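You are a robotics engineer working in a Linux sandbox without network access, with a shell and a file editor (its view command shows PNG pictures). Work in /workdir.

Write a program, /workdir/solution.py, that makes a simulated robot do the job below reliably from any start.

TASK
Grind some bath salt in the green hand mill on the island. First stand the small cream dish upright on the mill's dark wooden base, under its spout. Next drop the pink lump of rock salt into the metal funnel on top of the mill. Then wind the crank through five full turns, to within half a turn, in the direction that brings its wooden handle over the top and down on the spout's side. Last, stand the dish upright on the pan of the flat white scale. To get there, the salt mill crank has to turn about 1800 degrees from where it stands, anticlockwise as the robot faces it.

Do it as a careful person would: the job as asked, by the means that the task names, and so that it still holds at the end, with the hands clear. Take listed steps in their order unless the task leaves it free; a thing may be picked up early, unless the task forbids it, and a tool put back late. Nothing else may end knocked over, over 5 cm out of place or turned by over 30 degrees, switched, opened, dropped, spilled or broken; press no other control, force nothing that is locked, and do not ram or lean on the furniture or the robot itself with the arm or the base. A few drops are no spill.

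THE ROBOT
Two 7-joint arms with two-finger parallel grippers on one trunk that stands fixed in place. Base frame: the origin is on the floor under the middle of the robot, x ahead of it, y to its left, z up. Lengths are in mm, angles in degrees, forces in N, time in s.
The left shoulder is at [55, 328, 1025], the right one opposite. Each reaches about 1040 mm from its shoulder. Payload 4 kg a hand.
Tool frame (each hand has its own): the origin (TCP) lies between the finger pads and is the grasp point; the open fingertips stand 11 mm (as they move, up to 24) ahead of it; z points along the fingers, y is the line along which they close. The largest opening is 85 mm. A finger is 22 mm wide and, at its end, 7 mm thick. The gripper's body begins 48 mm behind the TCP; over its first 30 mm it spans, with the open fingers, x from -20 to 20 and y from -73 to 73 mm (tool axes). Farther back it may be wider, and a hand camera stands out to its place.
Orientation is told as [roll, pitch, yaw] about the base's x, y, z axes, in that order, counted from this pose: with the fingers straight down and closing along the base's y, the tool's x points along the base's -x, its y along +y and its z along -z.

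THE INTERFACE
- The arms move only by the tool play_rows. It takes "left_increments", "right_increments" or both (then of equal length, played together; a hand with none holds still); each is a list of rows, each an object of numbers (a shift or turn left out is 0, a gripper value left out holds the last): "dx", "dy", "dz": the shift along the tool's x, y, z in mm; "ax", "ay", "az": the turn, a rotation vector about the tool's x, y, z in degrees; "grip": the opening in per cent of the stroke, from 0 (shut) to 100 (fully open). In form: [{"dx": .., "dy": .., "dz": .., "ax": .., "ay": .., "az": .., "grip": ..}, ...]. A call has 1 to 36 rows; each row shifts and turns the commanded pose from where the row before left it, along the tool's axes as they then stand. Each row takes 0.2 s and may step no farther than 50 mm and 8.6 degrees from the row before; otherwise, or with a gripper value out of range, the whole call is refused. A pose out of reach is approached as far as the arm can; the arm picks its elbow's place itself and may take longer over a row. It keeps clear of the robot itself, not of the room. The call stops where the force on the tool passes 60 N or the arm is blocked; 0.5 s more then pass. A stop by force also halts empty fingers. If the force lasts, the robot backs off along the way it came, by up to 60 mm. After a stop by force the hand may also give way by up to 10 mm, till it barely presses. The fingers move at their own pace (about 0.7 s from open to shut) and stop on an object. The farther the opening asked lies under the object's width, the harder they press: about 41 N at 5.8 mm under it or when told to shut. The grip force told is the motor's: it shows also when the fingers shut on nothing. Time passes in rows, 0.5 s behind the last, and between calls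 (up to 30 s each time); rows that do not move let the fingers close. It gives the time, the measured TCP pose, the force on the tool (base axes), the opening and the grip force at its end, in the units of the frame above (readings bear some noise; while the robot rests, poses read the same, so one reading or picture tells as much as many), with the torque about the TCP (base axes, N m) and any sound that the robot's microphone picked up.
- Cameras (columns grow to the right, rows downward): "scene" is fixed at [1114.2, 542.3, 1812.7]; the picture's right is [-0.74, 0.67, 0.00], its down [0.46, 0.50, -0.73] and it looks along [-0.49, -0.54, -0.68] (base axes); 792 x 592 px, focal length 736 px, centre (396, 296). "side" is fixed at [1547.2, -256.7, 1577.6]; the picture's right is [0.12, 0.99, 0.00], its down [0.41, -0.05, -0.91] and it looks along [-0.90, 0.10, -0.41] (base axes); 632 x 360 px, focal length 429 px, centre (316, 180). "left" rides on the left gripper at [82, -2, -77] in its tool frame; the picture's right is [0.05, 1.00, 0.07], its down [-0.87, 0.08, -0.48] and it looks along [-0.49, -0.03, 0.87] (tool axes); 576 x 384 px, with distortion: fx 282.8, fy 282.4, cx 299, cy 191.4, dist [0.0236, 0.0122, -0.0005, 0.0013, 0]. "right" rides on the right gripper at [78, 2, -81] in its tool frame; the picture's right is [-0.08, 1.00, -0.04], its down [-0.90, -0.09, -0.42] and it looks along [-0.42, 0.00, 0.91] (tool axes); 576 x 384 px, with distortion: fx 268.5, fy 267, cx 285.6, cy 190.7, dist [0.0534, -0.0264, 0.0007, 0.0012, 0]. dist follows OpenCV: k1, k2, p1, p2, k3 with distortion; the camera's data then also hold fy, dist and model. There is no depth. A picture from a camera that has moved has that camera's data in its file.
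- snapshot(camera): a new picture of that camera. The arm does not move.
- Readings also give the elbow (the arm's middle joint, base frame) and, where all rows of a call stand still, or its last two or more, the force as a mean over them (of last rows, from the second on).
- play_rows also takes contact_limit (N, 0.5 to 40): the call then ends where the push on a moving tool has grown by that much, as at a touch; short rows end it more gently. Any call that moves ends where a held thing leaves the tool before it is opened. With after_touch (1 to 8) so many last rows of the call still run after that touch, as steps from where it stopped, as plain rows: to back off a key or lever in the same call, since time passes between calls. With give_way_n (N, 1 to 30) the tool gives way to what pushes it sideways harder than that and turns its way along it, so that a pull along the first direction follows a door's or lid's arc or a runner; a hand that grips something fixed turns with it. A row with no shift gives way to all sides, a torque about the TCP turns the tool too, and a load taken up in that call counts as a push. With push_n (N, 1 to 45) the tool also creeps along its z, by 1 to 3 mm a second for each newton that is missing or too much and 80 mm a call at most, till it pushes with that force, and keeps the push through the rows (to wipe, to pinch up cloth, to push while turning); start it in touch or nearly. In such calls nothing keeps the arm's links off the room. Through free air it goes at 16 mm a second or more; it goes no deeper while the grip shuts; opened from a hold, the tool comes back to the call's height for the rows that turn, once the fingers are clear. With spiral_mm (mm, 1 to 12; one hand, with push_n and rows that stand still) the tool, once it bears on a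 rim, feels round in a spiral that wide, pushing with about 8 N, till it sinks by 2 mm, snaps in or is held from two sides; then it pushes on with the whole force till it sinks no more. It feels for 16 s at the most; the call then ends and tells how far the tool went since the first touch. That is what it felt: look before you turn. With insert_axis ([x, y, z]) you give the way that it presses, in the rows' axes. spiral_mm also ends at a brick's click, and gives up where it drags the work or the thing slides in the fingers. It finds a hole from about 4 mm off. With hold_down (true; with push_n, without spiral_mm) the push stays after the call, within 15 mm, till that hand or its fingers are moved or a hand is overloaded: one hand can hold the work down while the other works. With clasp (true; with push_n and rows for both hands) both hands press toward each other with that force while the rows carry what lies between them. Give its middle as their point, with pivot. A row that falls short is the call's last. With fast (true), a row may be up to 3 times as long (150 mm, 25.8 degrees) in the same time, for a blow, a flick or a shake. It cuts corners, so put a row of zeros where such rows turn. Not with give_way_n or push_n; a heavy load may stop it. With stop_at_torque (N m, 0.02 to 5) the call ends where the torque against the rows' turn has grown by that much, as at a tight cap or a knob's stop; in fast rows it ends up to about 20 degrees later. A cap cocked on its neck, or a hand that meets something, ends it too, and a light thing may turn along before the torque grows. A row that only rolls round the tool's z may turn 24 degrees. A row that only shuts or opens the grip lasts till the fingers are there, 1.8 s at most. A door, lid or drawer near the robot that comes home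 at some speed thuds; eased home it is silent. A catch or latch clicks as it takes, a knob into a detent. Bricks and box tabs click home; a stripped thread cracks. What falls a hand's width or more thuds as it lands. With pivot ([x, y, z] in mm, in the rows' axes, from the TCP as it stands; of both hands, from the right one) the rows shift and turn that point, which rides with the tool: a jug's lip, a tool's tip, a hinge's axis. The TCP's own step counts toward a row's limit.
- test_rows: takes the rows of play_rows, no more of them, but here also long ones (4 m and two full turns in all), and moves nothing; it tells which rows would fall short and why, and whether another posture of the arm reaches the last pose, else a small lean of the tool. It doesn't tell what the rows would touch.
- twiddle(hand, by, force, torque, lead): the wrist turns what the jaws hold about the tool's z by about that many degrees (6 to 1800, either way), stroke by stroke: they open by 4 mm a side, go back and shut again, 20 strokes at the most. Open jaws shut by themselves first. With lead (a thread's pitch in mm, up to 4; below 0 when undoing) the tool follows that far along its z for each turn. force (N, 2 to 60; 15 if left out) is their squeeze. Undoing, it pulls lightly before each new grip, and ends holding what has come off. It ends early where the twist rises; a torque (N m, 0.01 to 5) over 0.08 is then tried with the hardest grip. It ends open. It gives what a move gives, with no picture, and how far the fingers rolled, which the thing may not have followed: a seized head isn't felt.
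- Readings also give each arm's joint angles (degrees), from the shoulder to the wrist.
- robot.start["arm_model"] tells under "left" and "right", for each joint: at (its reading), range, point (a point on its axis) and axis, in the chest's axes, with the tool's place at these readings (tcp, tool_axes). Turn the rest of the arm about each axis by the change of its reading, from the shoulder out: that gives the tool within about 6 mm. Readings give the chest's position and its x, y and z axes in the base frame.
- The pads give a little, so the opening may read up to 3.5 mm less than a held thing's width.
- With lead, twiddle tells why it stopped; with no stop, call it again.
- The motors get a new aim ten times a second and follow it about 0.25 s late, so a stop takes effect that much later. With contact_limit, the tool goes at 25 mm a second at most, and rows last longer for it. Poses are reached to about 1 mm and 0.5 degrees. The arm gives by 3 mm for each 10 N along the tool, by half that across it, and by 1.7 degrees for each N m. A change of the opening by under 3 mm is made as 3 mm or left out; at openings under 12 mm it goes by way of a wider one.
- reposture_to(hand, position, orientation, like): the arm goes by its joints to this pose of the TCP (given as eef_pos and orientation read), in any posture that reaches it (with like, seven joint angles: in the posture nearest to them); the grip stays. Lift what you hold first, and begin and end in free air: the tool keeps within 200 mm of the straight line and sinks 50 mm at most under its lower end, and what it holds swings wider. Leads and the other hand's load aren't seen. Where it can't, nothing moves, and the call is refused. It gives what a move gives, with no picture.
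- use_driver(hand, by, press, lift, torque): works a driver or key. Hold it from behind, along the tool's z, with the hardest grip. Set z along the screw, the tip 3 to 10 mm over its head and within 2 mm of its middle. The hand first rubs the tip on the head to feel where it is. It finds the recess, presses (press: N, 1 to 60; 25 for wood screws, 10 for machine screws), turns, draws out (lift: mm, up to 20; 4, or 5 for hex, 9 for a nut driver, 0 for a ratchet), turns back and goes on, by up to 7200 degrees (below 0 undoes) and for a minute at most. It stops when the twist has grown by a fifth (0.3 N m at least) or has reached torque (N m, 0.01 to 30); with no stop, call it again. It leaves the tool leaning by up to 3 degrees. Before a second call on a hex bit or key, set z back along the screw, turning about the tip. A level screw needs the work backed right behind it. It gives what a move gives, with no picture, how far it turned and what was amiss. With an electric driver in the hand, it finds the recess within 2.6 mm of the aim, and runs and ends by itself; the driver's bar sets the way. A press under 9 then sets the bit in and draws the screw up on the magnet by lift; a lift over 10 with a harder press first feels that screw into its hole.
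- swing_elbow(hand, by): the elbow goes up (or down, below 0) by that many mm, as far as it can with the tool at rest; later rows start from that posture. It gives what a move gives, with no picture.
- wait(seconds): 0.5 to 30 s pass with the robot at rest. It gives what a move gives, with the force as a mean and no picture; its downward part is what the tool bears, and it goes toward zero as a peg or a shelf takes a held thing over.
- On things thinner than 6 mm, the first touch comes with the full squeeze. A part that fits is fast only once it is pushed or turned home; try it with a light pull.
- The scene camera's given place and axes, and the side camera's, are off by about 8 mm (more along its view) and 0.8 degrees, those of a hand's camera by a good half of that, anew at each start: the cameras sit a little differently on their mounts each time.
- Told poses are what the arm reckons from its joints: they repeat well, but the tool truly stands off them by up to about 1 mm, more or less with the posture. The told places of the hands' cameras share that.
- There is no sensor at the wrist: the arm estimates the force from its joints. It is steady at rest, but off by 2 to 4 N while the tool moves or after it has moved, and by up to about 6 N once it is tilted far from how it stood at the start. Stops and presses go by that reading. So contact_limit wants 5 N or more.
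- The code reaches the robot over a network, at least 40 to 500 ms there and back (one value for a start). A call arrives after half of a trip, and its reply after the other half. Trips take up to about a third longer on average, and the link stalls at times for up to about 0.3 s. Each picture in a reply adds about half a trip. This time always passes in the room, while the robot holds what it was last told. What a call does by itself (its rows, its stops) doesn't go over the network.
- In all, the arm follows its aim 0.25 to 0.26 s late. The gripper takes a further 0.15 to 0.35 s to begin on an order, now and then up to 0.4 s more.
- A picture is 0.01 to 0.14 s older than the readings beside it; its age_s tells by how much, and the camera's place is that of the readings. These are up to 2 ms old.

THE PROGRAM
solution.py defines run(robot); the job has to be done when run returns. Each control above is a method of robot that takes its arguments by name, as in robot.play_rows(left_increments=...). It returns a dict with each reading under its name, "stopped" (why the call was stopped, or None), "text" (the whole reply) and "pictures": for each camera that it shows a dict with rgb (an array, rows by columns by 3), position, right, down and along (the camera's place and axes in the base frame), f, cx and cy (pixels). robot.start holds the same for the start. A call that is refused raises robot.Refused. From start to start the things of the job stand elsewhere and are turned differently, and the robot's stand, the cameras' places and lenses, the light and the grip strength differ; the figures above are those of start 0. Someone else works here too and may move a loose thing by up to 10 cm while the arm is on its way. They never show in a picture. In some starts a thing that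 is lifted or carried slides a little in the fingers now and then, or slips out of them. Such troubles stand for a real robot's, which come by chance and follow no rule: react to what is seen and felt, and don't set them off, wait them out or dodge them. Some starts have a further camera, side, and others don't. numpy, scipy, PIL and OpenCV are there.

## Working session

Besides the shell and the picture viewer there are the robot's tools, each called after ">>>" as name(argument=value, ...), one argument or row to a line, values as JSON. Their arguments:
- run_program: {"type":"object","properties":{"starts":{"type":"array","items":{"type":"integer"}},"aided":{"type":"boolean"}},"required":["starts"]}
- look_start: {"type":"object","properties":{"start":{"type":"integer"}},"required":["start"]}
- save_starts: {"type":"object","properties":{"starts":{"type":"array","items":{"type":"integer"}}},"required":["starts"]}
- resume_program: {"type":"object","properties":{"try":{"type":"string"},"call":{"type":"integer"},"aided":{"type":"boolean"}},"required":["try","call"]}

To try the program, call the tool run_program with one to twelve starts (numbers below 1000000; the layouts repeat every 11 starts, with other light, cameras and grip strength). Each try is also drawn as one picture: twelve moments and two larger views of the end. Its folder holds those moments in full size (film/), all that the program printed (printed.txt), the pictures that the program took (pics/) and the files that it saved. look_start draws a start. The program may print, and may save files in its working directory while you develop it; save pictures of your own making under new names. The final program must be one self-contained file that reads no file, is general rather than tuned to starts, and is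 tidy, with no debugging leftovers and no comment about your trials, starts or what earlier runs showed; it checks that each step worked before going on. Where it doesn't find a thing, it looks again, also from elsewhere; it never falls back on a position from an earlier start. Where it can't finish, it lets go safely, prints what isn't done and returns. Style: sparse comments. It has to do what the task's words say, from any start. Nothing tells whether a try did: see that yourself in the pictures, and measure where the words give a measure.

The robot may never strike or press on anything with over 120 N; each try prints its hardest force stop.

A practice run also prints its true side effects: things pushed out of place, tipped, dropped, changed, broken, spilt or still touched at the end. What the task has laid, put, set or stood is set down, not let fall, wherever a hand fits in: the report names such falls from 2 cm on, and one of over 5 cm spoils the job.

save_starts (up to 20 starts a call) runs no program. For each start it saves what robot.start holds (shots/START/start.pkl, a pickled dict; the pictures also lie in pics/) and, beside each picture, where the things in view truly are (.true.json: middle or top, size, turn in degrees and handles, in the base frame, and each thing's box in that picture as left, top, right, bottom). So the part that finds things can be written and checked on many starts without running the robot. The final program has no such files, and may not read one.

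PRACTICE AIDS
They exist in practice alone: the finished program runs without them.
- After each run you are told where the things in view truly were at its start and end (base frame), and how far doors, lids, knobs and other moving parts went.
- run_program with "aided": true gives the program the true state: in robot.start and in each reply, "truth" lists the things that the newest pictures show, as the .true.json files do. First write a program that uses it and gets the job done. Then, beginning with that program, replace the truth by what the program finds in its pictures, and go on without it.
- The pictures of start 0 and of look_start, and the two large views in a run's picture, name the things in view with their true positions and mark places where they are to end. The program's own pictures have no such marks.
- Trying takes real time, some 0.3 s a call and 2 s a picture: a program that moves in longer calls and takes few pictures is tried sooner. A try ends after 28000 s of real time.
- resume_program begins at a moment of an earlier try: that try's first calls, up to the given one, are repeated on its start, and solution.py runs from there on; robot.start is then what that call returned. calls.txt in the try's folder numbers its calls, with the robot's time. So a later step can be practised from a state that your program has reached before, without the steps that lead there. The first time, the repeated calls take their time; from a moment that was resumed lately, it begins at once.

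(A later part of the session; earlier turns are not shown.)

>>> run_program(
  starts=[22,23,24,25,26,27,28,29,30,31,32],
  aided=true,
)

```text
start 22: the program ran to its end; ended at 75 s after 41 calls; force stops 0; side effects: none; picture: runs/007_start22/film.png
truly, at the start (base frame, mm): salt dish middle [604.0, -116.0, 917.0], turned 88.0 degrees; stand under the mill's chute top [638.0, 258.0, 912.0], turned -167.0 degrees; rock salt lump middle [744.0, -172.0, 906.0], turned 101.0 degrees; salt mill middle [648.0, 216.0, 1024.0], turned -167.0 degrees; salt mill crank middle [560.0, 155.0, 1123.0], turned to 0.0 degrees (shut 0.0, open 360.0); herb scale pan top [814.0, -489.0, 914.0], turned -85.0 degrees; granite pestle middle [640.0, -327.0, 914.0], turned 93.0 degrees
truly, at the end (base frame, mm): salt dish middle [604.0, -116.0, 917.0], turned 88.0 degrees; stand under the mill's chute top [638.0, 258.0, 912.0], turned -167.0 degrees; rock salt lump middle [744.0, -172.0, 906.0], turned 101.0 degrees; salt mill middle [648.0, 216.0, 1024.0], turned -167.0 degrees; salt mill crank middle [560.0, 155.0, 1123.0], turned to 0.0 degrees (shut 0.0, open 360.0); herb scale pan top [814.0, -489.0, 914.0], turned -85.0 degrees; herb scale middle [796.0, -490.0, 905.0], turned -85.0 degrees; herb scale tare button middle [715.0, -552.0, 915.0], slid to -0.0 (shut 0.0, open 2.0); granite mortar middle [783.0, -310.0, 932.0], turned 106.0 degrees; granite pestle middle [640.0, -327.0, 914.0], turned 93.0 degrees; sachet sealer plug middle [999.0, -544.0, 1022.0], turned -85.0 degrees; sachet sealer cord middle [957.0, -587.0, 918.0]; open tea sachet middle [677.0, -711.0, 902.0]; sealer rest block middle [820.0, -754.0, 923.0], turned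 -85.0 degrees; sealer arm middle [902.0, -802.0, 1026.0], turned to -0.0 degrees (shut 0.0, open 20.0); herb drier cord middle [1094.0, -423.0, 921.0]
truly, parts that move: salt mill crank turns from 0 (shut) to 360 (open) degrees: 0 at the start, 0 to 0 on the way, 0 at the end; sachets drawer slides from 0 (shut) to 274 (open) mm: 0 at the start, 0 to 0 on the way, 0 at the end; salt drawer slides from 0 (shut) to 274 (open) mm: 0 at the start, 0 to 0 on the way, 0 at the end; herb scale tare button slides from 0 (shut) to 2 (open) mm: -0 at the start, -0 to -0 on the way, -0 at the end; sealer arm turns from 0 (shut) to 20 (open) degrees: -0 at the start, -0 to -0 on the way, -0 at the end

start 23: the program ran to its end; ended at 90 s after 41 calls; force stops 0; side effects: none; picture: runs/007_start23/film.png
truly, at the start (base frame, mm): salt dish middle [522.0, 144.0, 923.0], turned -163.0 degrees; stand under the mill's chute top [697.0, 527.0, 918.0], turned -101.0 degrees; rock salt lump middle [528.0, 238.0, 912.0], turned 41.0 degrees; salt mill middle [739.0, 519.0, 1031.0], turned -101.0 degrees; salt mill crank middle [759.0, 414.0, 1130.0], turned to 0.0 degrees (shut 0.0, open 360.0); herb scale pan top [737.0, -226.0, 920.0], turned -84.0 degrees; open tea sachet middle [603.0, -450.0, 908.0]; herb scale tare button middle [639.0, -291.0, 921.0], slid to -0.0 (shut 0.0, open 2.0); open bath salt sachet middle [611.0, -530.0, 908.0]; granite pestle middle [560.0, -67.0, 920.0], turned 94.0 degrees; herb scale middle [719.0, -228.0, 911.0], turned -84.0 degrees; open foot soak sachet middle [619.0, -609.0, 908.0]; resin tear middle [733.0, 240.0, 915.0], turned 122.0 degrees; resin tear middle [736.0, 193.0, 915.0], turned 117.0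 degrees
truly, at the end (base frame, mm): salt dish middle [522.0, 144.0, 923.0], turned -163.0 degrees; stand under the mill's chute top [697.0, 527.0, 918.0], turned -101.0 degrees; rock salt lump middle [528.0, 238.0, 912.0], turned 41.0 degrees; salt mill middle [739.0, 519.0, 1031.0], turned -101.0 degrees; salt mill crank middle [759.0, 414.0, 1130.0], turned to 0.0 degrees (shut 0.0, open 360.0); herb scale pan top [737.0, -226.0, 920.0], turned -84.0 degrees; herb scale tare button middle [639.0, -291.0, 921.0], slid to -0.0 (shut 0.0, open 2.0); herb scale middle [719.0, -228.0, 911.0], turned -84.0 degrees; sachet sealer plug middle [923.0, -278.0, 1028.0], turned -84.0 degrees; granite pestle middle [560.0, -67.0, 920.0], turned 94.0 degrees; granite mortar middle [697.0, -18.0, 938.0], turned 79.0 degrees; sachet sealer cord middle [881.0, -322.0, 924.0]; open tea sachet middle [603.0, -450.0, 908.0]; sealer rest block middle [747.0, -491.0, 929.0], turned -84.0 degrees; sealer arm middle [830.0, -537.0, 1032.0], turned to -0.0 degrees (shut 0.0, open 20.0); open bath salt sachet middle [611.0, -530.0, 908.0]
truly, parts that move: salt mill crank turns from 0 (shut) to 360 (open) degrees: 0 at the start, 0 to 0 on the way, 0 at the end; herb scale tare button slides from 0 (shut) to 2 (open) mm: -0 at the start, -0 to -0 on the way, -0 at the end; sachets drawer slides from 0 (shut) to 274 (open) mm: 0 at the start, 0 to 0 on the way, 0 at the end; sealer arm turns from 0 (shut) to 20 (open) degrees: -0 at the start, -0 to -0 on the way, -0 at the end

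start 24: the program ran to its end; ended at 71 s after 41 calls; force stops 0; side effects: none; picture: runs/007_start24/film.png
truly, at the start (base frame, mm): salt dish middle [543.0, -305.0, 912.0], turned 116.0 degrees; stand under the mill's chute top [687.0, -93.0, 907.0], turned -145.0 degrees; rock salt lump middle [463.0, -487.0, 901.0], turned -137.0 degrees; salt mill middle [711.0, -128.0, 1020.0], turned -145.0 degrees; salt mill crank middle [653.0, -217.0, 1119.0], turned to 0.0 degrees (shut 0.0, open 360.0); herb scale pan top [231.0, -739.0, 909.0], turned -139.0 degrees; granite pestle middle [258.0, -503.0, 909.0], turned 39.0 degrees; resin tear middle [569.0, -449.0, 904.0], turned 95.0 degrees; resin tear middle [550.0, -493.0, 904.0], turned 90.0 degrees; resin tear middle [530.0, -536.0, 904.0], turned 121.0 degrees; lump tray middle [572.0, -503.0, 900.0], turned -115.0 degrees; granite mortar middle [404.0, -618.0, 927.0], turned 41.0 degrees
truly, at the end (base frame, mm): salt dish middle [543.0, -305.0, 912.0], turned 116.0 degrees; stand under the mill's chute top [687.0, -93.0, 907.0], turned -145.0 degrees; rock salt lump middle [463.0, -487.0, 901.0], turned -137.0 degrees; salt mill middle [711.0, -128.0, 1020.0], turned -145.0 degrees; salt mill crank middle [653.0, -217.0, 1119.0], turned to 0.0 degrees (shut 0.0, open 360.0); herb scale pan top [231.0, -739.0, 909.0], turned -139.0 degrees; herb scale tare button middle [121.0, -697.0, 911.0], slid to -0.0 (shut 0.0, open 2.0); herb scale middle [219.0, -726.0, 900.0], turned -139.0 degrees; granite pestle middle [258.0, -503.0, 909.0], turned 39.0 degrees; sachet sealer plug middle [297.0, -921.0, 1017.0], turned -139.0 degrees; granite mortar middle [404.0, -618.0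, 927.0], turned 41.0 degrees; open tea sachet middle [-29.0, -761.0, 897.0]; sachet sealer cord middle [237.0, -912.0, 913.0]; sealer rest block middle [21.0, -902.0, 918.0], turned -139.0 degrees; sealer arm middle [32.0, -996.0, 1021.0], turned to -0.0 degrees (shut 0.0, open 20.0); herb drier plug middle [465.0, -885.0, 1017.0], turned 41.0 degrees
truly, parts that move: salt mill crank turns from 0 (shut) to 360 (open) degrees: 0 at the start, 0 to 0 on the way, 0 at the end; sachets drawer slides from 0 (shut) to 274 (open) mm: 0 at the start, 0 to 0 on the way, 0 at the end; salt drawer slides from 0 (shut) to 274 (open) mm: 0 at the start, 0 to 0 on the way, 0 at the end; herb scale tare button slides from 0 (shut) to 2 (open) mm: -0 at the start, -0 to -0 on the way, -0 at the end; sealer arm turns from 0 (shut) to 20 (open) degrees: -0 at the start, -0 to -0 on the way, -0 at the end

start 25: the program ran to its end; ended at 91 s after 41 calls; force stops 0; side effects: none; picture: runs/007_start25/film.png
truly, at the start (base frame, mm): salt dish middle [542.0, -506.0, 911.0], turned 153.0 degrees; stand under the mill's chute top [722.0, -319.0, 907.0], turned 148.0 degrees; rock salt lump middle [452.0, -553.0, 901.0], turned -1.0 degrees; salt mill middle [699.0, -356.0, 1019.0], turned 148.0 degrees; salt mill crank middle [594.0, -336.0, 1118.0], turned to 0.0 degrees (shut 0.0, open 360.0); herb scale pan top [316.0, -969.0, 909.0], turned -129.0 degrees; resin tear middle [554.0, -653.0, 904.0], turned 53.0 degrees
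truly, at the end (base frame, mm): salt dish middle [542.0, -506.0, 911.0], turned 153.0 degrees; stand under the mill's chute top [722.0, -319.0, 907.0], turned 148.0 degrees; rock salt lump middle [452.0, -553.0, 901.0], turned -1.0 degrees; salt mill middle [699.0, -356.0, 1019.0], turned 148.0 degrees; salt mill crank middle [594.0, -336.0, 1118.0], turned to 0.0 degrees (shut 0.0, open 360.0); herb scale pan top [316.0, -969.0, 909.0], turned -129.0 degrees; herb scale middle [302.0, -957.0, 900.0], turned -129.0 degrees; herb scale tare button middle [201.0, -946.0, 910.0], slid to -0.0 (shut 0.0, open 2.0); granite pestle middle [302.0, -731.0, 909.0], turned 49.0 degrees; sachet sealer plug middle [412.0, -1136.0, 1017.0], turned -129.0 degrees; granite mortar middle [465.0, -819.0, 927.0], turned 51.0 degrees; sachet sealer cord middle [351.0, -1138.0, 913.0]; open tea sachet middle [64.0, -1034.0, 896.0]; sealer rest block middle [137.0, -1164.0, 918.0], turned -129.0 degrees; sealer arm middle [164.0, -1255.0, 1020.0], turned to -0.0 degrees (shut 0.0, open 20.0); open bath salt sachet middle [13.0, -1096.0, 896.0]
truly, parts that move: salt mill crank turns from 0 (shut) to 360 (open) degrees: 0 at the start, 0 to 0 on the way, 0 at the end; sachets drawer slides from 0 (shut) to 274 (open) mm: 0 at the start, 0 to 0 on the way, 0 at the end; salt drawer slides from 0 (shut) to 274 (open) mm: 0 at the start, 0 to 0 on the way, 0 at the end; herb scale tare button slides from 0 (shut) to 2 (open) mm: -0 at the start, -0 to -0 on the way, -0 at the end; sealer arm turns from 0 (shut) to 20 (open) degrees: -0 at the start, -0 to -0 on the way, -0 at the end

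start 26: the program ran to its end; ended at 91 s after 41 calls; force stops 0; side effects: none; picture: runs/007_start26/film.png
truly, at the start (base frame, mm): salt dish middle [565.0, 166.0, 920.0], turned 81.0 degrees; stand under the mill's chute top [632.0, 383.0, 916.0], turned -66.0 degrees; rock salt lump middle [593.0, 57.0, 910.0], turned 111.0 degrees; salt mill middle [671.0, 401.0, 1028.0], turned -66.0 degrees; salt mill crank middle [748.0, 327.0, 1127.0], turned to 0.0 degrees (shut 0.0, open 360.0); herb scale pan top [724.0, -311.0, 918.0], turned -92.0 degrees; herb scale tare button middle [618.0, -363.0, 919.0], slid to -0.0 (shut 0.0, open 2.0); open tea sachet middle [563.0, -516.0, 905.0]; granite pestle middle [570.0, -130.0, 917.0], turned 86.0 degrees; open bath salt sachet middle [560.0, -596.0, 905.0]; herb scale middle [706.0, -311.0, 909.0], turned -92.0 degrees; open foot soak sachet middle [557.0, -676.0, 905.0]
truly, at the end (base frame, mm): salt dish middle [565.0, 166.0, 920.0], turned 81.0 degrees; stand under the mill's chute top [632.0, 383.0, 916.0], turned -66.0 degrees; rock salt lump middle [593.0, 57.0, 910.0], turned 111.0 degrees; salt mill middle [671.0, 401.0, 1028.0], turned -66.0 degrees; salt mill crank middle [748.0, 327.0, 1127.0], turned to 0.0 degrees (shut 0.0, open 360.0); herb scale pan top [724.0, -311.0, 918.0], turned -92.0 degrees; herb scale tare button middle [618.0, -363.0, 919.0], slid to -0.0 (shut 0.0, open 2.0); herb scale middle [706.0, -311.0, 909.0], turned -92.0 degrees; sachet sealer plug middle [902.0, -387.0, 1026.0], turned -92.0 degrees; granite pestle middle [570.0, -130.0, 917.0], turned 86.0 degrees; open tea sachet middle [563.0, -516.0, 905.0]; sachet sealer cord middle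 [855.0, -425.0, 922.0]; sealer rest block middle [700.0, -575.0, 927.0], turned -92.0 degrees; granite mortar middle [807.0, -83.0, 936.0], turned 44.0 degrees; sealer arm middle [776.0, -632.0, 1029.0], turned to -0.0 degrees (shut 0.0, open 20.0); open bath salt sachet middle [560.0, -596.0, 905.0]
truly, parts that move: salt mill crank turns from 0 (shut) to 360 (open) degrees: 0 at the start, 0 to 0 on the way, 0 at the end; herb scale tare button slides from 0 (shut) to 2 (open) mm: -0 at the start, -0 to -0 on the way, -0 at the end; sachets drawer slides from 0 (shut) to 274 (open) mm: 0 at the start, 0 to 0 on the way, 0 at the end; salt drawer slides from 0 (shut) to 274 (open) mm: 0 at the start, 0 to 0 on the way, 0 at the end; sealer arm turns from 0 (shut) to 20 (open) degrees: -0 at the start, -0 to -0 on the way, -0 at the end

start 27: the program ran to its end; ended at 99 s after 41 calls; force stops 0; side effects: none; picture: runs/007_start27/film.png
truly, at the start (base frame, mm): salt dish middle [541.0, -201.0, 921.0], turned -157.0 degrees; stand under the mill's chute top [715.0, -138.0, 916.0], turned -113.0 degrees; rock salt lump middle [627.0, -333.0, 910.0], turned 163.0 degrees; salt mill middle [755.0, -155.0, 1028.0], turned -113.0 degrees; salt mill crank middle [753.0, -262.0, 1127.0], turned to 0.0 degrees (shut 0.0, open 360.0); herb scale pan top [258.0, -710.0, 918.0], turned -135.0 degrees; resin tear middle [551.0, -439.0, 913.0], turned 63.0 degrees; resin tear middle [598.0, -433.0, 913.0], turned 32.0 degrees; lump tray middle [601.0, -458.0, 909.0], turned -173.0 degrees; resin tear middle [645.0, -426.0, 913.0], turned 37.0 degrees; granite mortar middle [424.0, -578.0, 936.0], turned 45.0 degrees; granite pestle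 middle [272.0, -472.0, 918.0], turned 43.0 degrees; sachets drawer middle [624.0, -247.0, 739.0], slid to 0.0 (shut 0.0, open 274.0); hot plate cord middle [717.0, -667.0, 925.0]
truly, at the end (base frame, mm): salt dish middle [541.0, -201.0, 921.0], turned -157.0 degrees; stand under the mill's chute top [715.0, -138.0, 916.0], turned -113.0 degrees; rock salt lump middle [627.0, -333.0, 910.0], turned 163.0 degrees; salt mill middle [755.0, -155.0, 1028.0], turned -113.0 degrees; salt mill crank middle [753.0, -262.0, 1127.0], turned to 0.0 degrees (shut 0.0, open 360.0); herb scale pan top [258.0, -710.0, 918.0], turned -135.0 degrees; herb scale tare button middle [146.0, -674.0, 919.0], slid to -0.0 (shut 0.0, open 2.0); herb scale middle [246.0, -697.0, 909.0], turned -135.0 degrees; granite pestle middle [272.0, -472.0, 918.0], turned 43.0 degrees; sachet sealer plug middle [335.0, -887.0, 1026.0], turned -135.0 degrees; granite mortar middle [424.0, -578.0, 936.0], turned 45.0 degrees; sachet sealer cord middle [274.0, -882.0, 922.0]; open tea sachet middle [0.0, -747.0, 906.0]; sealer rest block middle [58.0, -884.0, 927.0], turned -135.0 degrees; herb drier plug middle [501.0, -842.0, 1026.0], turned 45.0 degrees; sealer arm middle [75.0, -977.0, 1030.0], turned to -0.0 degrees (shut 0.0, open 20.0)
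truly, parts that move: salt mill crank turns from 0 (shut) to 360 (open) degrees: 0 at the start, 0 to 0 on the way, 0 at the end; sachets drawer slides from 0 (shut) to 274 (open) mm: 0 at the start, 0 to 0 on the way, 0 at the end; herb scale tare button slides from 0 (shut) to 2 (open) mm: -0 at the start, -0 to -0 on the way, -0 at the end; sealer arm turns from 0 (shut) to 20 (open) degrees: -0 at the start, -0 to -0 on the way, -0 at the end

start 28: the program ran to its end; ended at 73 s after 41 calls; force stops 0; side effects: none; picture: runs/007_start28/film.png
truly, at the start (base frame, mm): salt dish middle [824.0, -6.0, 914.0], turned -180.0 degrees; stand under the mill's chute top [746.0, 271.0, 909.0], turned -167.0 degrees; rock salt lump middle [765.0, -174.0, 903.0], turned 180.0 degrees; salt mill middle [756.0, 229.0, 1021.0], turned -167.0 degrees; salt mill crank middle [669.0, 167.0, 1120.0], turned to 0.0 degrees (shut 0.0, open 360.0); herb scale pan top [907.0, -514.0, 911.0], turned -89.0 degrees; granite pestle middle [745.0, -340.0, 911.0], turned 89.0 degrees
truly, at the end (base frame, mm): salt dish middle [824.0, -6.0, 914.0], turned -180.0 degrees; stand under the mill's chute top [746.0, 271.0, 909.0], turned -167.0 degrees; rock salt lump middle [765.0, -174.0, 903.0], turned 180.0 degrees; salt mill middle [756.0, 229.0, 1021.0], turned -167.0 degrees; salt mill crank middle [669.0, 167.0, 1120.0], turned to 0.0 degrees (shut 0.0, open 360.0); herb scale pan top [907.0, -514.0, 911.0], turned -89.0 degrees; herb scale tare button middle [804.0, -570.0, 912.0], slid to -0.0 (shut 0.0, open 2.0); herb scale middle [889.0, -515.0, 902.0], turned -89.0 degrees; granite pestle middle [745.0, -340.0, 911.0], turned 89.0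 degrees; granite mortar middle [927.0, -304.0, 929.0], turned 91.0 degrees; sachet sealer plug middle [1088.0, -583.0, 1019.0], turned -89.0 degrees; open tea sachet middle [755.0, -726.0, 899.0]; sachet sealer cord middle [1043.0, -622.0, 915.0]; sealer rest block middle [894.0, -780.0, 920.0], turned -89.0 degrees; open bath salt sachet middle [756.0, -806.0, 899.0]; salt drawer middle [833.0, -380.0, 732.0], slid to 0.0 (shut 0.0, open 274.0)
truly, parts that move: salt mill crank turns from 0 (shut) to 360 (open) degrees: 0 at the start, 0 to 0 on the way, 0 at the end; sachets drawer slides from 0 (shut) to 274 (open) mm: 0 at the start, 0 to 0 on the way, 0 at the end; salt drawer slides from 0 (shut) to 274 (open) mm: 0 at the start, 0 to 0 on the way, 0 at the end; herb scale tare button slides from 0 (shut) to 2 (open) mm: -0 at the start, -0 to -0 on the way, -0 at the end

start 29: the program ran to its end; ended at 85 s after 41 calls; force stops 0; side effects: none; picture: runs/007_start29/film.png
truly, at the start (base frame, mm): salt dish middle [542.0, -51.0, 912.0], turned 83.0 degrees; stand under the mill's chute top [561.0, 313.0, 908.0], turned -74.0 degrees; rock salt lump middle [672.0, 134.0, 902.0], turned -61.0 degrees; salt mill middle [602.0, 325.0, 1020.0], turned -74.0 degrees; salt mill crank middle [668.0, 241.0, 1119.0], turned to -0.0 degrees (shut 0.0, open 360.0); herb scale pan top [653.0, -410.0, 910.0], turned -97.0 degrees; granite pestle middle [515.0, -216.0, 910.0], turned 81.0 degrees; herb scale tare button middle [543.0, -452.0, 911.0], slid to -0.0 (shut 0.0, open 2.0); herb scale middle [635.0, -408.0, 901.0], turned -97.0 degrees; open tea sachet middle [474.0, -600.0, 897.0]; granite mortar middle [700.0, -204.0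, 928.0], turned 83.0 degrees; open bath salt sachet middle [464.0, -679.0, 897.0]
truly, at the end (base frame, mm): salt dish middle [542.0, -51.0, 912.0], turned 83.0 degrees; stand under the mill's chute top [561.0, 313.0, 908.0], turned -74.0 degrees; rock salt lump middle [672.0, 134.0, 902.0], turned -61.0 degrees; salt mill middle [602.0, 325.0, 1020.0], turned -74.0 degrees; salt mill crank middle [668.0, 241.0, 1119.0], turned to -0.0 degrees (shut 0.0, open 360.0); herb scale pan top [653.0, -410.0, 910.0], turned -97.0 degrees; herb scale tare button middle [543.0, -452.0, 911.0], slid to -0.0 (shut 0.0, open 2.0); herb scale middle [635.0, -408.0, 901.0], turned -97.0 degrees; sachet sealer plug middle [823.0, -501.0, 1018.0], turned -97.0 degrees; granite pestle middle [515.0, -216.0, 910.0], turned 81.0 degrees; open tea sachet middle [474.0, -600.0, 897.0]; sachet sealer cord middle [773.0, -535.0, 914.0]; granite mortar middle [700.0, -204.0, 928.0], turned 83.0 degrees; sealer rest block middle [605.0, -671.0, 919.0], turned -97.0 degrees; sealer arm middle [676.0, -734.0, 1021.0], turned to -0.0 degrees (shut 0.0, open 20.0); open bath salt sachet middle [464.0, -679.0, 897.0]
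truly, parts that move: salt mill crank turns from 0 (shut) to 360 (open) degrees: -0 at the start, -0 to -0 on the way, -0 at the end; herb scale tare button slides from 0 (shut) to 2 (open) mm: -0 at the start, -0 to -0 on the way, -0 at the end; sealer arm turns from 0 (shut) to 20 (open) degrees: -0 at the start, -0 to -0 on the way, -0 at the end

start 30: the program ran to its end; ended at 79 s after 41 calls; force stops 0; side effects: none; picture: runs/007_start30/film.png
truly, at the start (base frame, mm): salt dish middle [523.0, -93.0, 917.0], turned -31.0 degrees; stand under the mill's chute top [580.0, 238.0, 912.0], turned -133.0 degrees; rock salt lump middle [508.0, 42.0, 906.0], turned 177.0 degrees; salt mill middle [612.0, 208.0, 1025.0], turned -133.0 degrees; salt mill crank middle [573.0, 109.0, 1124.0], turned to 0.0 degrees (shut 0.0, open 360.0); herb scale pan top [990.0, -316.0, 914.0], turned -45.0 degrees; shea butter block middle [706.0, 444.0, 911.0], turned -179.0 degrees; shea butter block middle [748.0, 401.0, 911.0], turned 163.0 degrees; granite pestle middle [753.0, -304.0, 914.0], turned 133.0 degrees
truly, at the end (base frame, mm): salt dish middle [523.0, -93.0, 917.0], turned -31.0 degrees; stand under the mill's chute top [580.0, 238.0, 912.0], turned -133.0 degrees; rock salt lump middle [508.0, 42.0, 906.0], turned 177.0 degrees; salt mill middle [612.0, 208.0, 1025.0], turned -133.0 degrees; salt mill crank middle [573.0, 109.0, 1124.0], turned to 0.0 degrees (shut 0.0, open 360.0); herb scale pan top [990.0, -316.0, 914.0], turned -45.0 degrees; herb scale middle [978.0, -329.0, 905.0], turned -45.0 degrees; granite pestle middle [753.0, -304.0, 914.0], turned 133.0 degrees; herb scale tare button middle [955.0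, -429.0, 915.0], slid to -0.0 (shut 0.0, open 2.0); granite mortar middle [858.0, -152.0, 932.0], turned 135.0 degrees; sachet sealer plug middle [1167.0, -239.0, 1022.0], turned -45.0 degrees; sachet sealer cord middle [1163.0, -300.0, 918.0]; herb drier plug middle [1121.0, -74.0, 1022.0], turned 135.0 degrees; open tea sachet middle [1028.0, -575.0, 902.0]; resin tear middle [796.0, -9.0, 909.0], turned -122.0 degrees; salt drawer middle [843.0, -272.0, 736.0], slid to 0.0 (shut 0.0, open 274.0)
truly, parts that move: salt mill crank turns from 0 (shut) to 360 (open) degrees: 0 at the start, 0 to 0 on the way, 0 at the end; sachets drawer slides from 0 (shut) to 274 (open) mm: 0 at the start, 0 to 0 on the way, 0 at the end; herb scale tare button slides from 0 (shut) to 2 (open) mm: -0 at the start, -0 to -0 on the way, -0 at the end; salt drawer slides from 0 (shut) to 274 (open) mm: 0 at the start, 0 to 0 on the way, 0 at the end

start 31: the program ran to its end; ended at 74 s after 41 calls; force stops 0; side effects: none; picture: runs/007_start31/film.png
truly, at the start (base frame, mm): salt dish middle [561.0, -20.0, 928.0], turned -90.0 degrees; stand under the mill's chute top [843.0, 5.0, 924.0], turned -173.0 degrees; rock salt lump middle [555.0, -315.0, 918.0], turned 130.0 degrees; salt mill middle [848.0, -37.0, 1036.0], turned -173.0 degrees; salt mill crank middle [754.0, -88.0, 1135.0], turned to 0.0 degrees (shut 0.0, open 360.0); herb scale pan top [732.0, -698.0, 926.0], turned -91.0 degrees; granite pestle middle [576.0, -519.0, 925.0], turned 87.0 degrees; resin tear middle [750.0, -276.0, 921.0], turned 168.0 degrees
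truly, at the end (base frame, mm): salt dish middle [561.0, -20.0, 928.0], turned -90.0 degrees; stand under the mill's chute top [843.0, 5.0, 924.0], turned -173.0 degrees; rock salt lump middle [555.0, -315.0, 918.0], turned 130.0 degrees; salt mill middle [848.0, -37.0, 1036.0], turned -173.0 degrees; salt mill crank middle [754.0, -88.0, 1135.0], turned to 0.0 degrees (shut 0.0, open 360.0); herb scale pan top [732.0, -698.0, 926.0], turned -91.0 degrees; herb scale tare button middle [627.0, -751.0, 927.0], slid to -0.0 (shut 0.0, open 2.0); herb scale middle [714.0, -698.0, 917.0], turned -91.0 degrees; granite pestle middle [576.0, -519.0, 925.0], turned 87.0 degrees; sachet sealer plug middle [910.0, -772.0, 1034.0], turned -91.0 degrees; granite mortar middle [758.0, -488.0, 943.0], turned 89.0 degrees; sachet sealer cord middle [864.0, -810.0, 930.0]; open tea sachet middle [573.0, -905.0, 913.0]; herb drier plug middle [998.0, -623.0, 1034.0], turned 89.0 degrees; sealer rest block middle [711.0, -963.0, 935.0], turned -91.0 degrees; sealer arm middle [787.0, -1018.0, 1037.0], turned to -0.0 degrees (shut 0.0, open 20.0)
truly, parts that move: salt mill crank turns from 0 (shut) to 360 (open) degrees: 0 at the start, 0 to 0 on the way, 0 at the end; sachets drawer slides from 0 (shut) to 274 (open) mm: 0 at the start, 0 to 0 on the way, 0 at the end; salt drawer slides from 0 (shut) to 274 (open) mm: 0 at the start, 0 to 0 on the way, 0 at the end; herb scale tare button slides from 0 (shut) to 2 (open) mm: -0 at the start, -0 to -0 on the way, -0 at the end; sealer arm turns from 0 (shut) to 20 (open) degrees: -0 at the start, -0 to -0 on the way, -0 at the end

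start 32: the program ran to its end; ended at 92 s after 41 calls; force stops 0; side effects: none; picture: runs/007_start32/film.png
truly, at the start (base frame, mm): salt dish middle [646.0, 292.0, 925.0], turned -96.0 degrees; stand under the mill's chute top [565.0, 458.0, 920.0], turned -87.0 degrees; rock salt lump middle [641.0, 197.0, 914.0], turned 62.0 degrees; salt mill middle [608.0, 460.0, 1033.0], turned -87.0 degrees; salt mill crank middle [652.0, 363.0, 1132.0], turned to 0.0 degrees (shut 0.0, open 360.0); herb scale pan top [726.0, -262.0, 922.0], turned -85.0 degrees; herb scale tare button middle [627.0, -325.0, 924.0], slid to -0.0 (shut 0.0, open 2.0); open tea sachet middle [588.0, -484.0, 910.0]; granite pestle middle [552.0, -99.0, 922.0], turned 93.0 degrees; open bath salt sachet middle [595.0, -563.0, 910.0]; herb scale middle [708.0, -263.0, 913.0], turned -85.0 degrees; open foot soak sachet middle [601.0, -643.0, 910.0]; resin tear middle [736.0, 193.0, 917.0], turned 105.0 degrees
truly, at the end (base frame, mm): salt dish middle [646.0, 292.0, 925.0], turned -96.0 degrees; stand under the mill's chute top [565.0, 458.0, 920.0], turned -87.0 degrees; rock salt lump middle [641.0, 197.0, 914.0], turned 62.0 degrees; salt mill middle [608.0, 460.0, 1033.0], turned -87.0 degrees; salt mill crank middle [652.0, 363.0, 1132.0], turned to 0.0 degrees (shut 0.0, open 360.0); herb scale pan top [726.0, -262.0, 922.0], turned -85.0 degrees; herb scale tare button middle [627.0, -325.0, 924.0], slid to -0.0 (shut 0.0, open 2.0); herb scale middle [708.0, -263.0, 913.0], turned -85.0 degrees; granite pestle middle [552.0, -99.0, 922.0], turned 93.0 degrees; sachet sealer plug middle [911.0, -317.0, 1030.0], turned -85.0 degrees; granite mortar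 middle [731.0, -51.0, 940.0], turned 95.0 degrees; open tea sachet middle [588.0, -484.0, 910.0]; sachet sealer cord middle [868.0, -360.0, 926.0]; sealer rest block middle [731.0, -527.0, 931.0], turned -85.0 degrees; sealer arm middle [813.0, -575.0, 1034.0], turned to -0.0 degrees (shut 0.0, open 20.0); open bath salt sachet middle [595.0, -563.0, 910.0]
truly, parts that move: salt mill crank turns from 0 (shut) to 360 (open) degrees: 0 at the start, 0 to 0 on the way, 0 at the end; herb scale tare button slides from 0 (shut) to 2 (open) mm: -0 at the start, -0 to -0 on the way, -0 at the end; sachets drawer slides from 0 (shut) to 274 (open) mm: 0 at the start, 0 to 0 on the way, 0 at the end; sealer arm turns from 0 (shut) to 20 (open) degrees: -0 at the start, -0 to -0 on the way, -0 at the end
```

```bash
cd /workdir; ls; ls src runs; cat src/a_head.py
```

```text
an1.py
mock.py
mont.py
pics
rect.py
runs
shots
solution.py
src
start0
tr.py
v
runs:
002_start0
003_start0
004_start2
005_start2
007_start22
007_start23
007_start24
007_start25
007_start26
007_start27
007_start28
007_start29
007_start30
007_start31
007_start32

src:
a_head.py
b_arm.py
base0.py
dbg.py
e1.py
e2.py
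e3.py
e4.py
e5.py
kin0.py
"""Grind bath salt: dish under the spout, lump in the funnel, five turns, dish on the scale."""
import itertools
import math

import cv2
import numpy as np
from scipy import ndimage
from scipy.optimize import least_squares
from scipy.spatial.transform import Rotation

HANDS = ("left", "right")
UP = np.array([0.0, 0.0, 1.0])
FINGERS_DOWN = np.diag([-1.0, 1.0, -1.0])
STROKE = 85.0


class Trouble(Exception):
    """A step did not work."""


# ---------------------------------------------------------------- geometry

def norm(v):
    return np.linalg.norm(v, axis=-1)


def unit(v):
    v = np.asarray(v, float)
    return v / np.maximum(norm(v), 1e-9)[..., None]


def heading(degrees):
    a = np.radians(degrees)
    return np.stack([np.cos(a), np.sin(a), np.zeros_like(a)], -1)


def bearing(v):
    return np.degrees(np.arctan2(v[..., 1], v[..., 0]))


def wrap(degrees):
    return (degrees + 180.0) % 360.0 - 180.0


def turn(axis, degrees):
    """4 x 4 turns about one axis through the origin."""
    x, y, z = unit(axis)
    k = np.array([[0, -z, y, 0], [z, 0, -x, 0], [-y, x, 0, 0], [0, 0, 0, 0]])
    a = np.radians(np.asarray(degrees, float))[..., None, None]
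    return np.eye(4) + np.sin(a) * k + (1 - np.cos(a)) * (k @ k)


def shift(v):
    v = np.asarray(v, float)
    pose = np.tile(np.eye(4), v.shape[:-1] + (1, 1))
    pose[..., :3, 3] = v
    return pose


def make_pose(position, axes):
    pose = shift(np.broadcast_to(position, axes.shape[:-1]))
    pose[..., :3, :3] = axes
    return pose


def place_of(pose):
    return pose[..., :3, 3]


def apply(pose, points):
    """Points (n x 3) taken through one pose or through each of many."""
    return np.asarray(points, float) @ np.swapaxes(pose[..., :3, :3], -1, -2) + pose[..., None, :3, 3]


def rotation_vector(matrix):
    flat = Rotation.from_matrix(matrix[..., :3, :3].reshape(-1, 3, 3)).as_rotvec(degrees=True)
    return flat.reshape(matrix.shape[:-2] + (3,))


def between(a, b, step, angle):
    """Evenly spaced poses after a, up to b."""
    move, spin = place_of(b) - place_of(a), rotation_vector(a[:3, :3].T @ b[:3, :3])
    count = max(1, math.ceil(norm(move) / step), math.ceil(norm(spin) / angle))
    share = np.arange(1, count + 1) / count
    return shift(share[:, None] * move) @ a @ turn(spin, share * norm(spin))


def densify(poses, step, angle):
    return np.concatenate([between(a, b, step, angle) for a, b in zip(poses[:-1], poses[1:])])


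def combinations(*values):
    return np.array(list(itertools.product(*values)), float).T


# Solids are functions that give the signed distance of points.

def outside(*gaps):
    return np.sqrt(sum(np.maximum(g, 0) ** 2 for g in gaps)) + np.minimum(np.maximum.reduce(gaps), 0)


def box(pose, half):
    def distance(points):
        gap = np.abs((points - place_of(pose)) @ pose[:3, :3]) - half
        return outside(gap[..., 0], gap[..., 1], gap[..., 2])
    return distance


def cone(a, b, radius_a, radius_b):
    length, axis = norm(b - a), unit(b - a)
    slope = (radius_b - radius_a) / length

    def distance(points):
        offset = points - a
        along = offset @ axis
        across = np.sqrt(np.maximum(np.einsum("...i,...i", offset, offset) - along ** 2, 0))
        side = across - radius_a - slope * np.clip(along, 0, length)
        return outside(side / math.hypot(1, slope), np.abs(along - length / 2) - length / 2)
    return distance


def rod(a, b, radius):
    return cone(a, b, radius, radius)


def floor_at(height):
    return lambda points: points[..., 2] - height


def distance_to(solids, points):
    nearest = np.full(points.shape[:-1], 1e3)
    for solid in solids:
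        nearest = np.minimum(nearest, solid(points))
    return nearest
```

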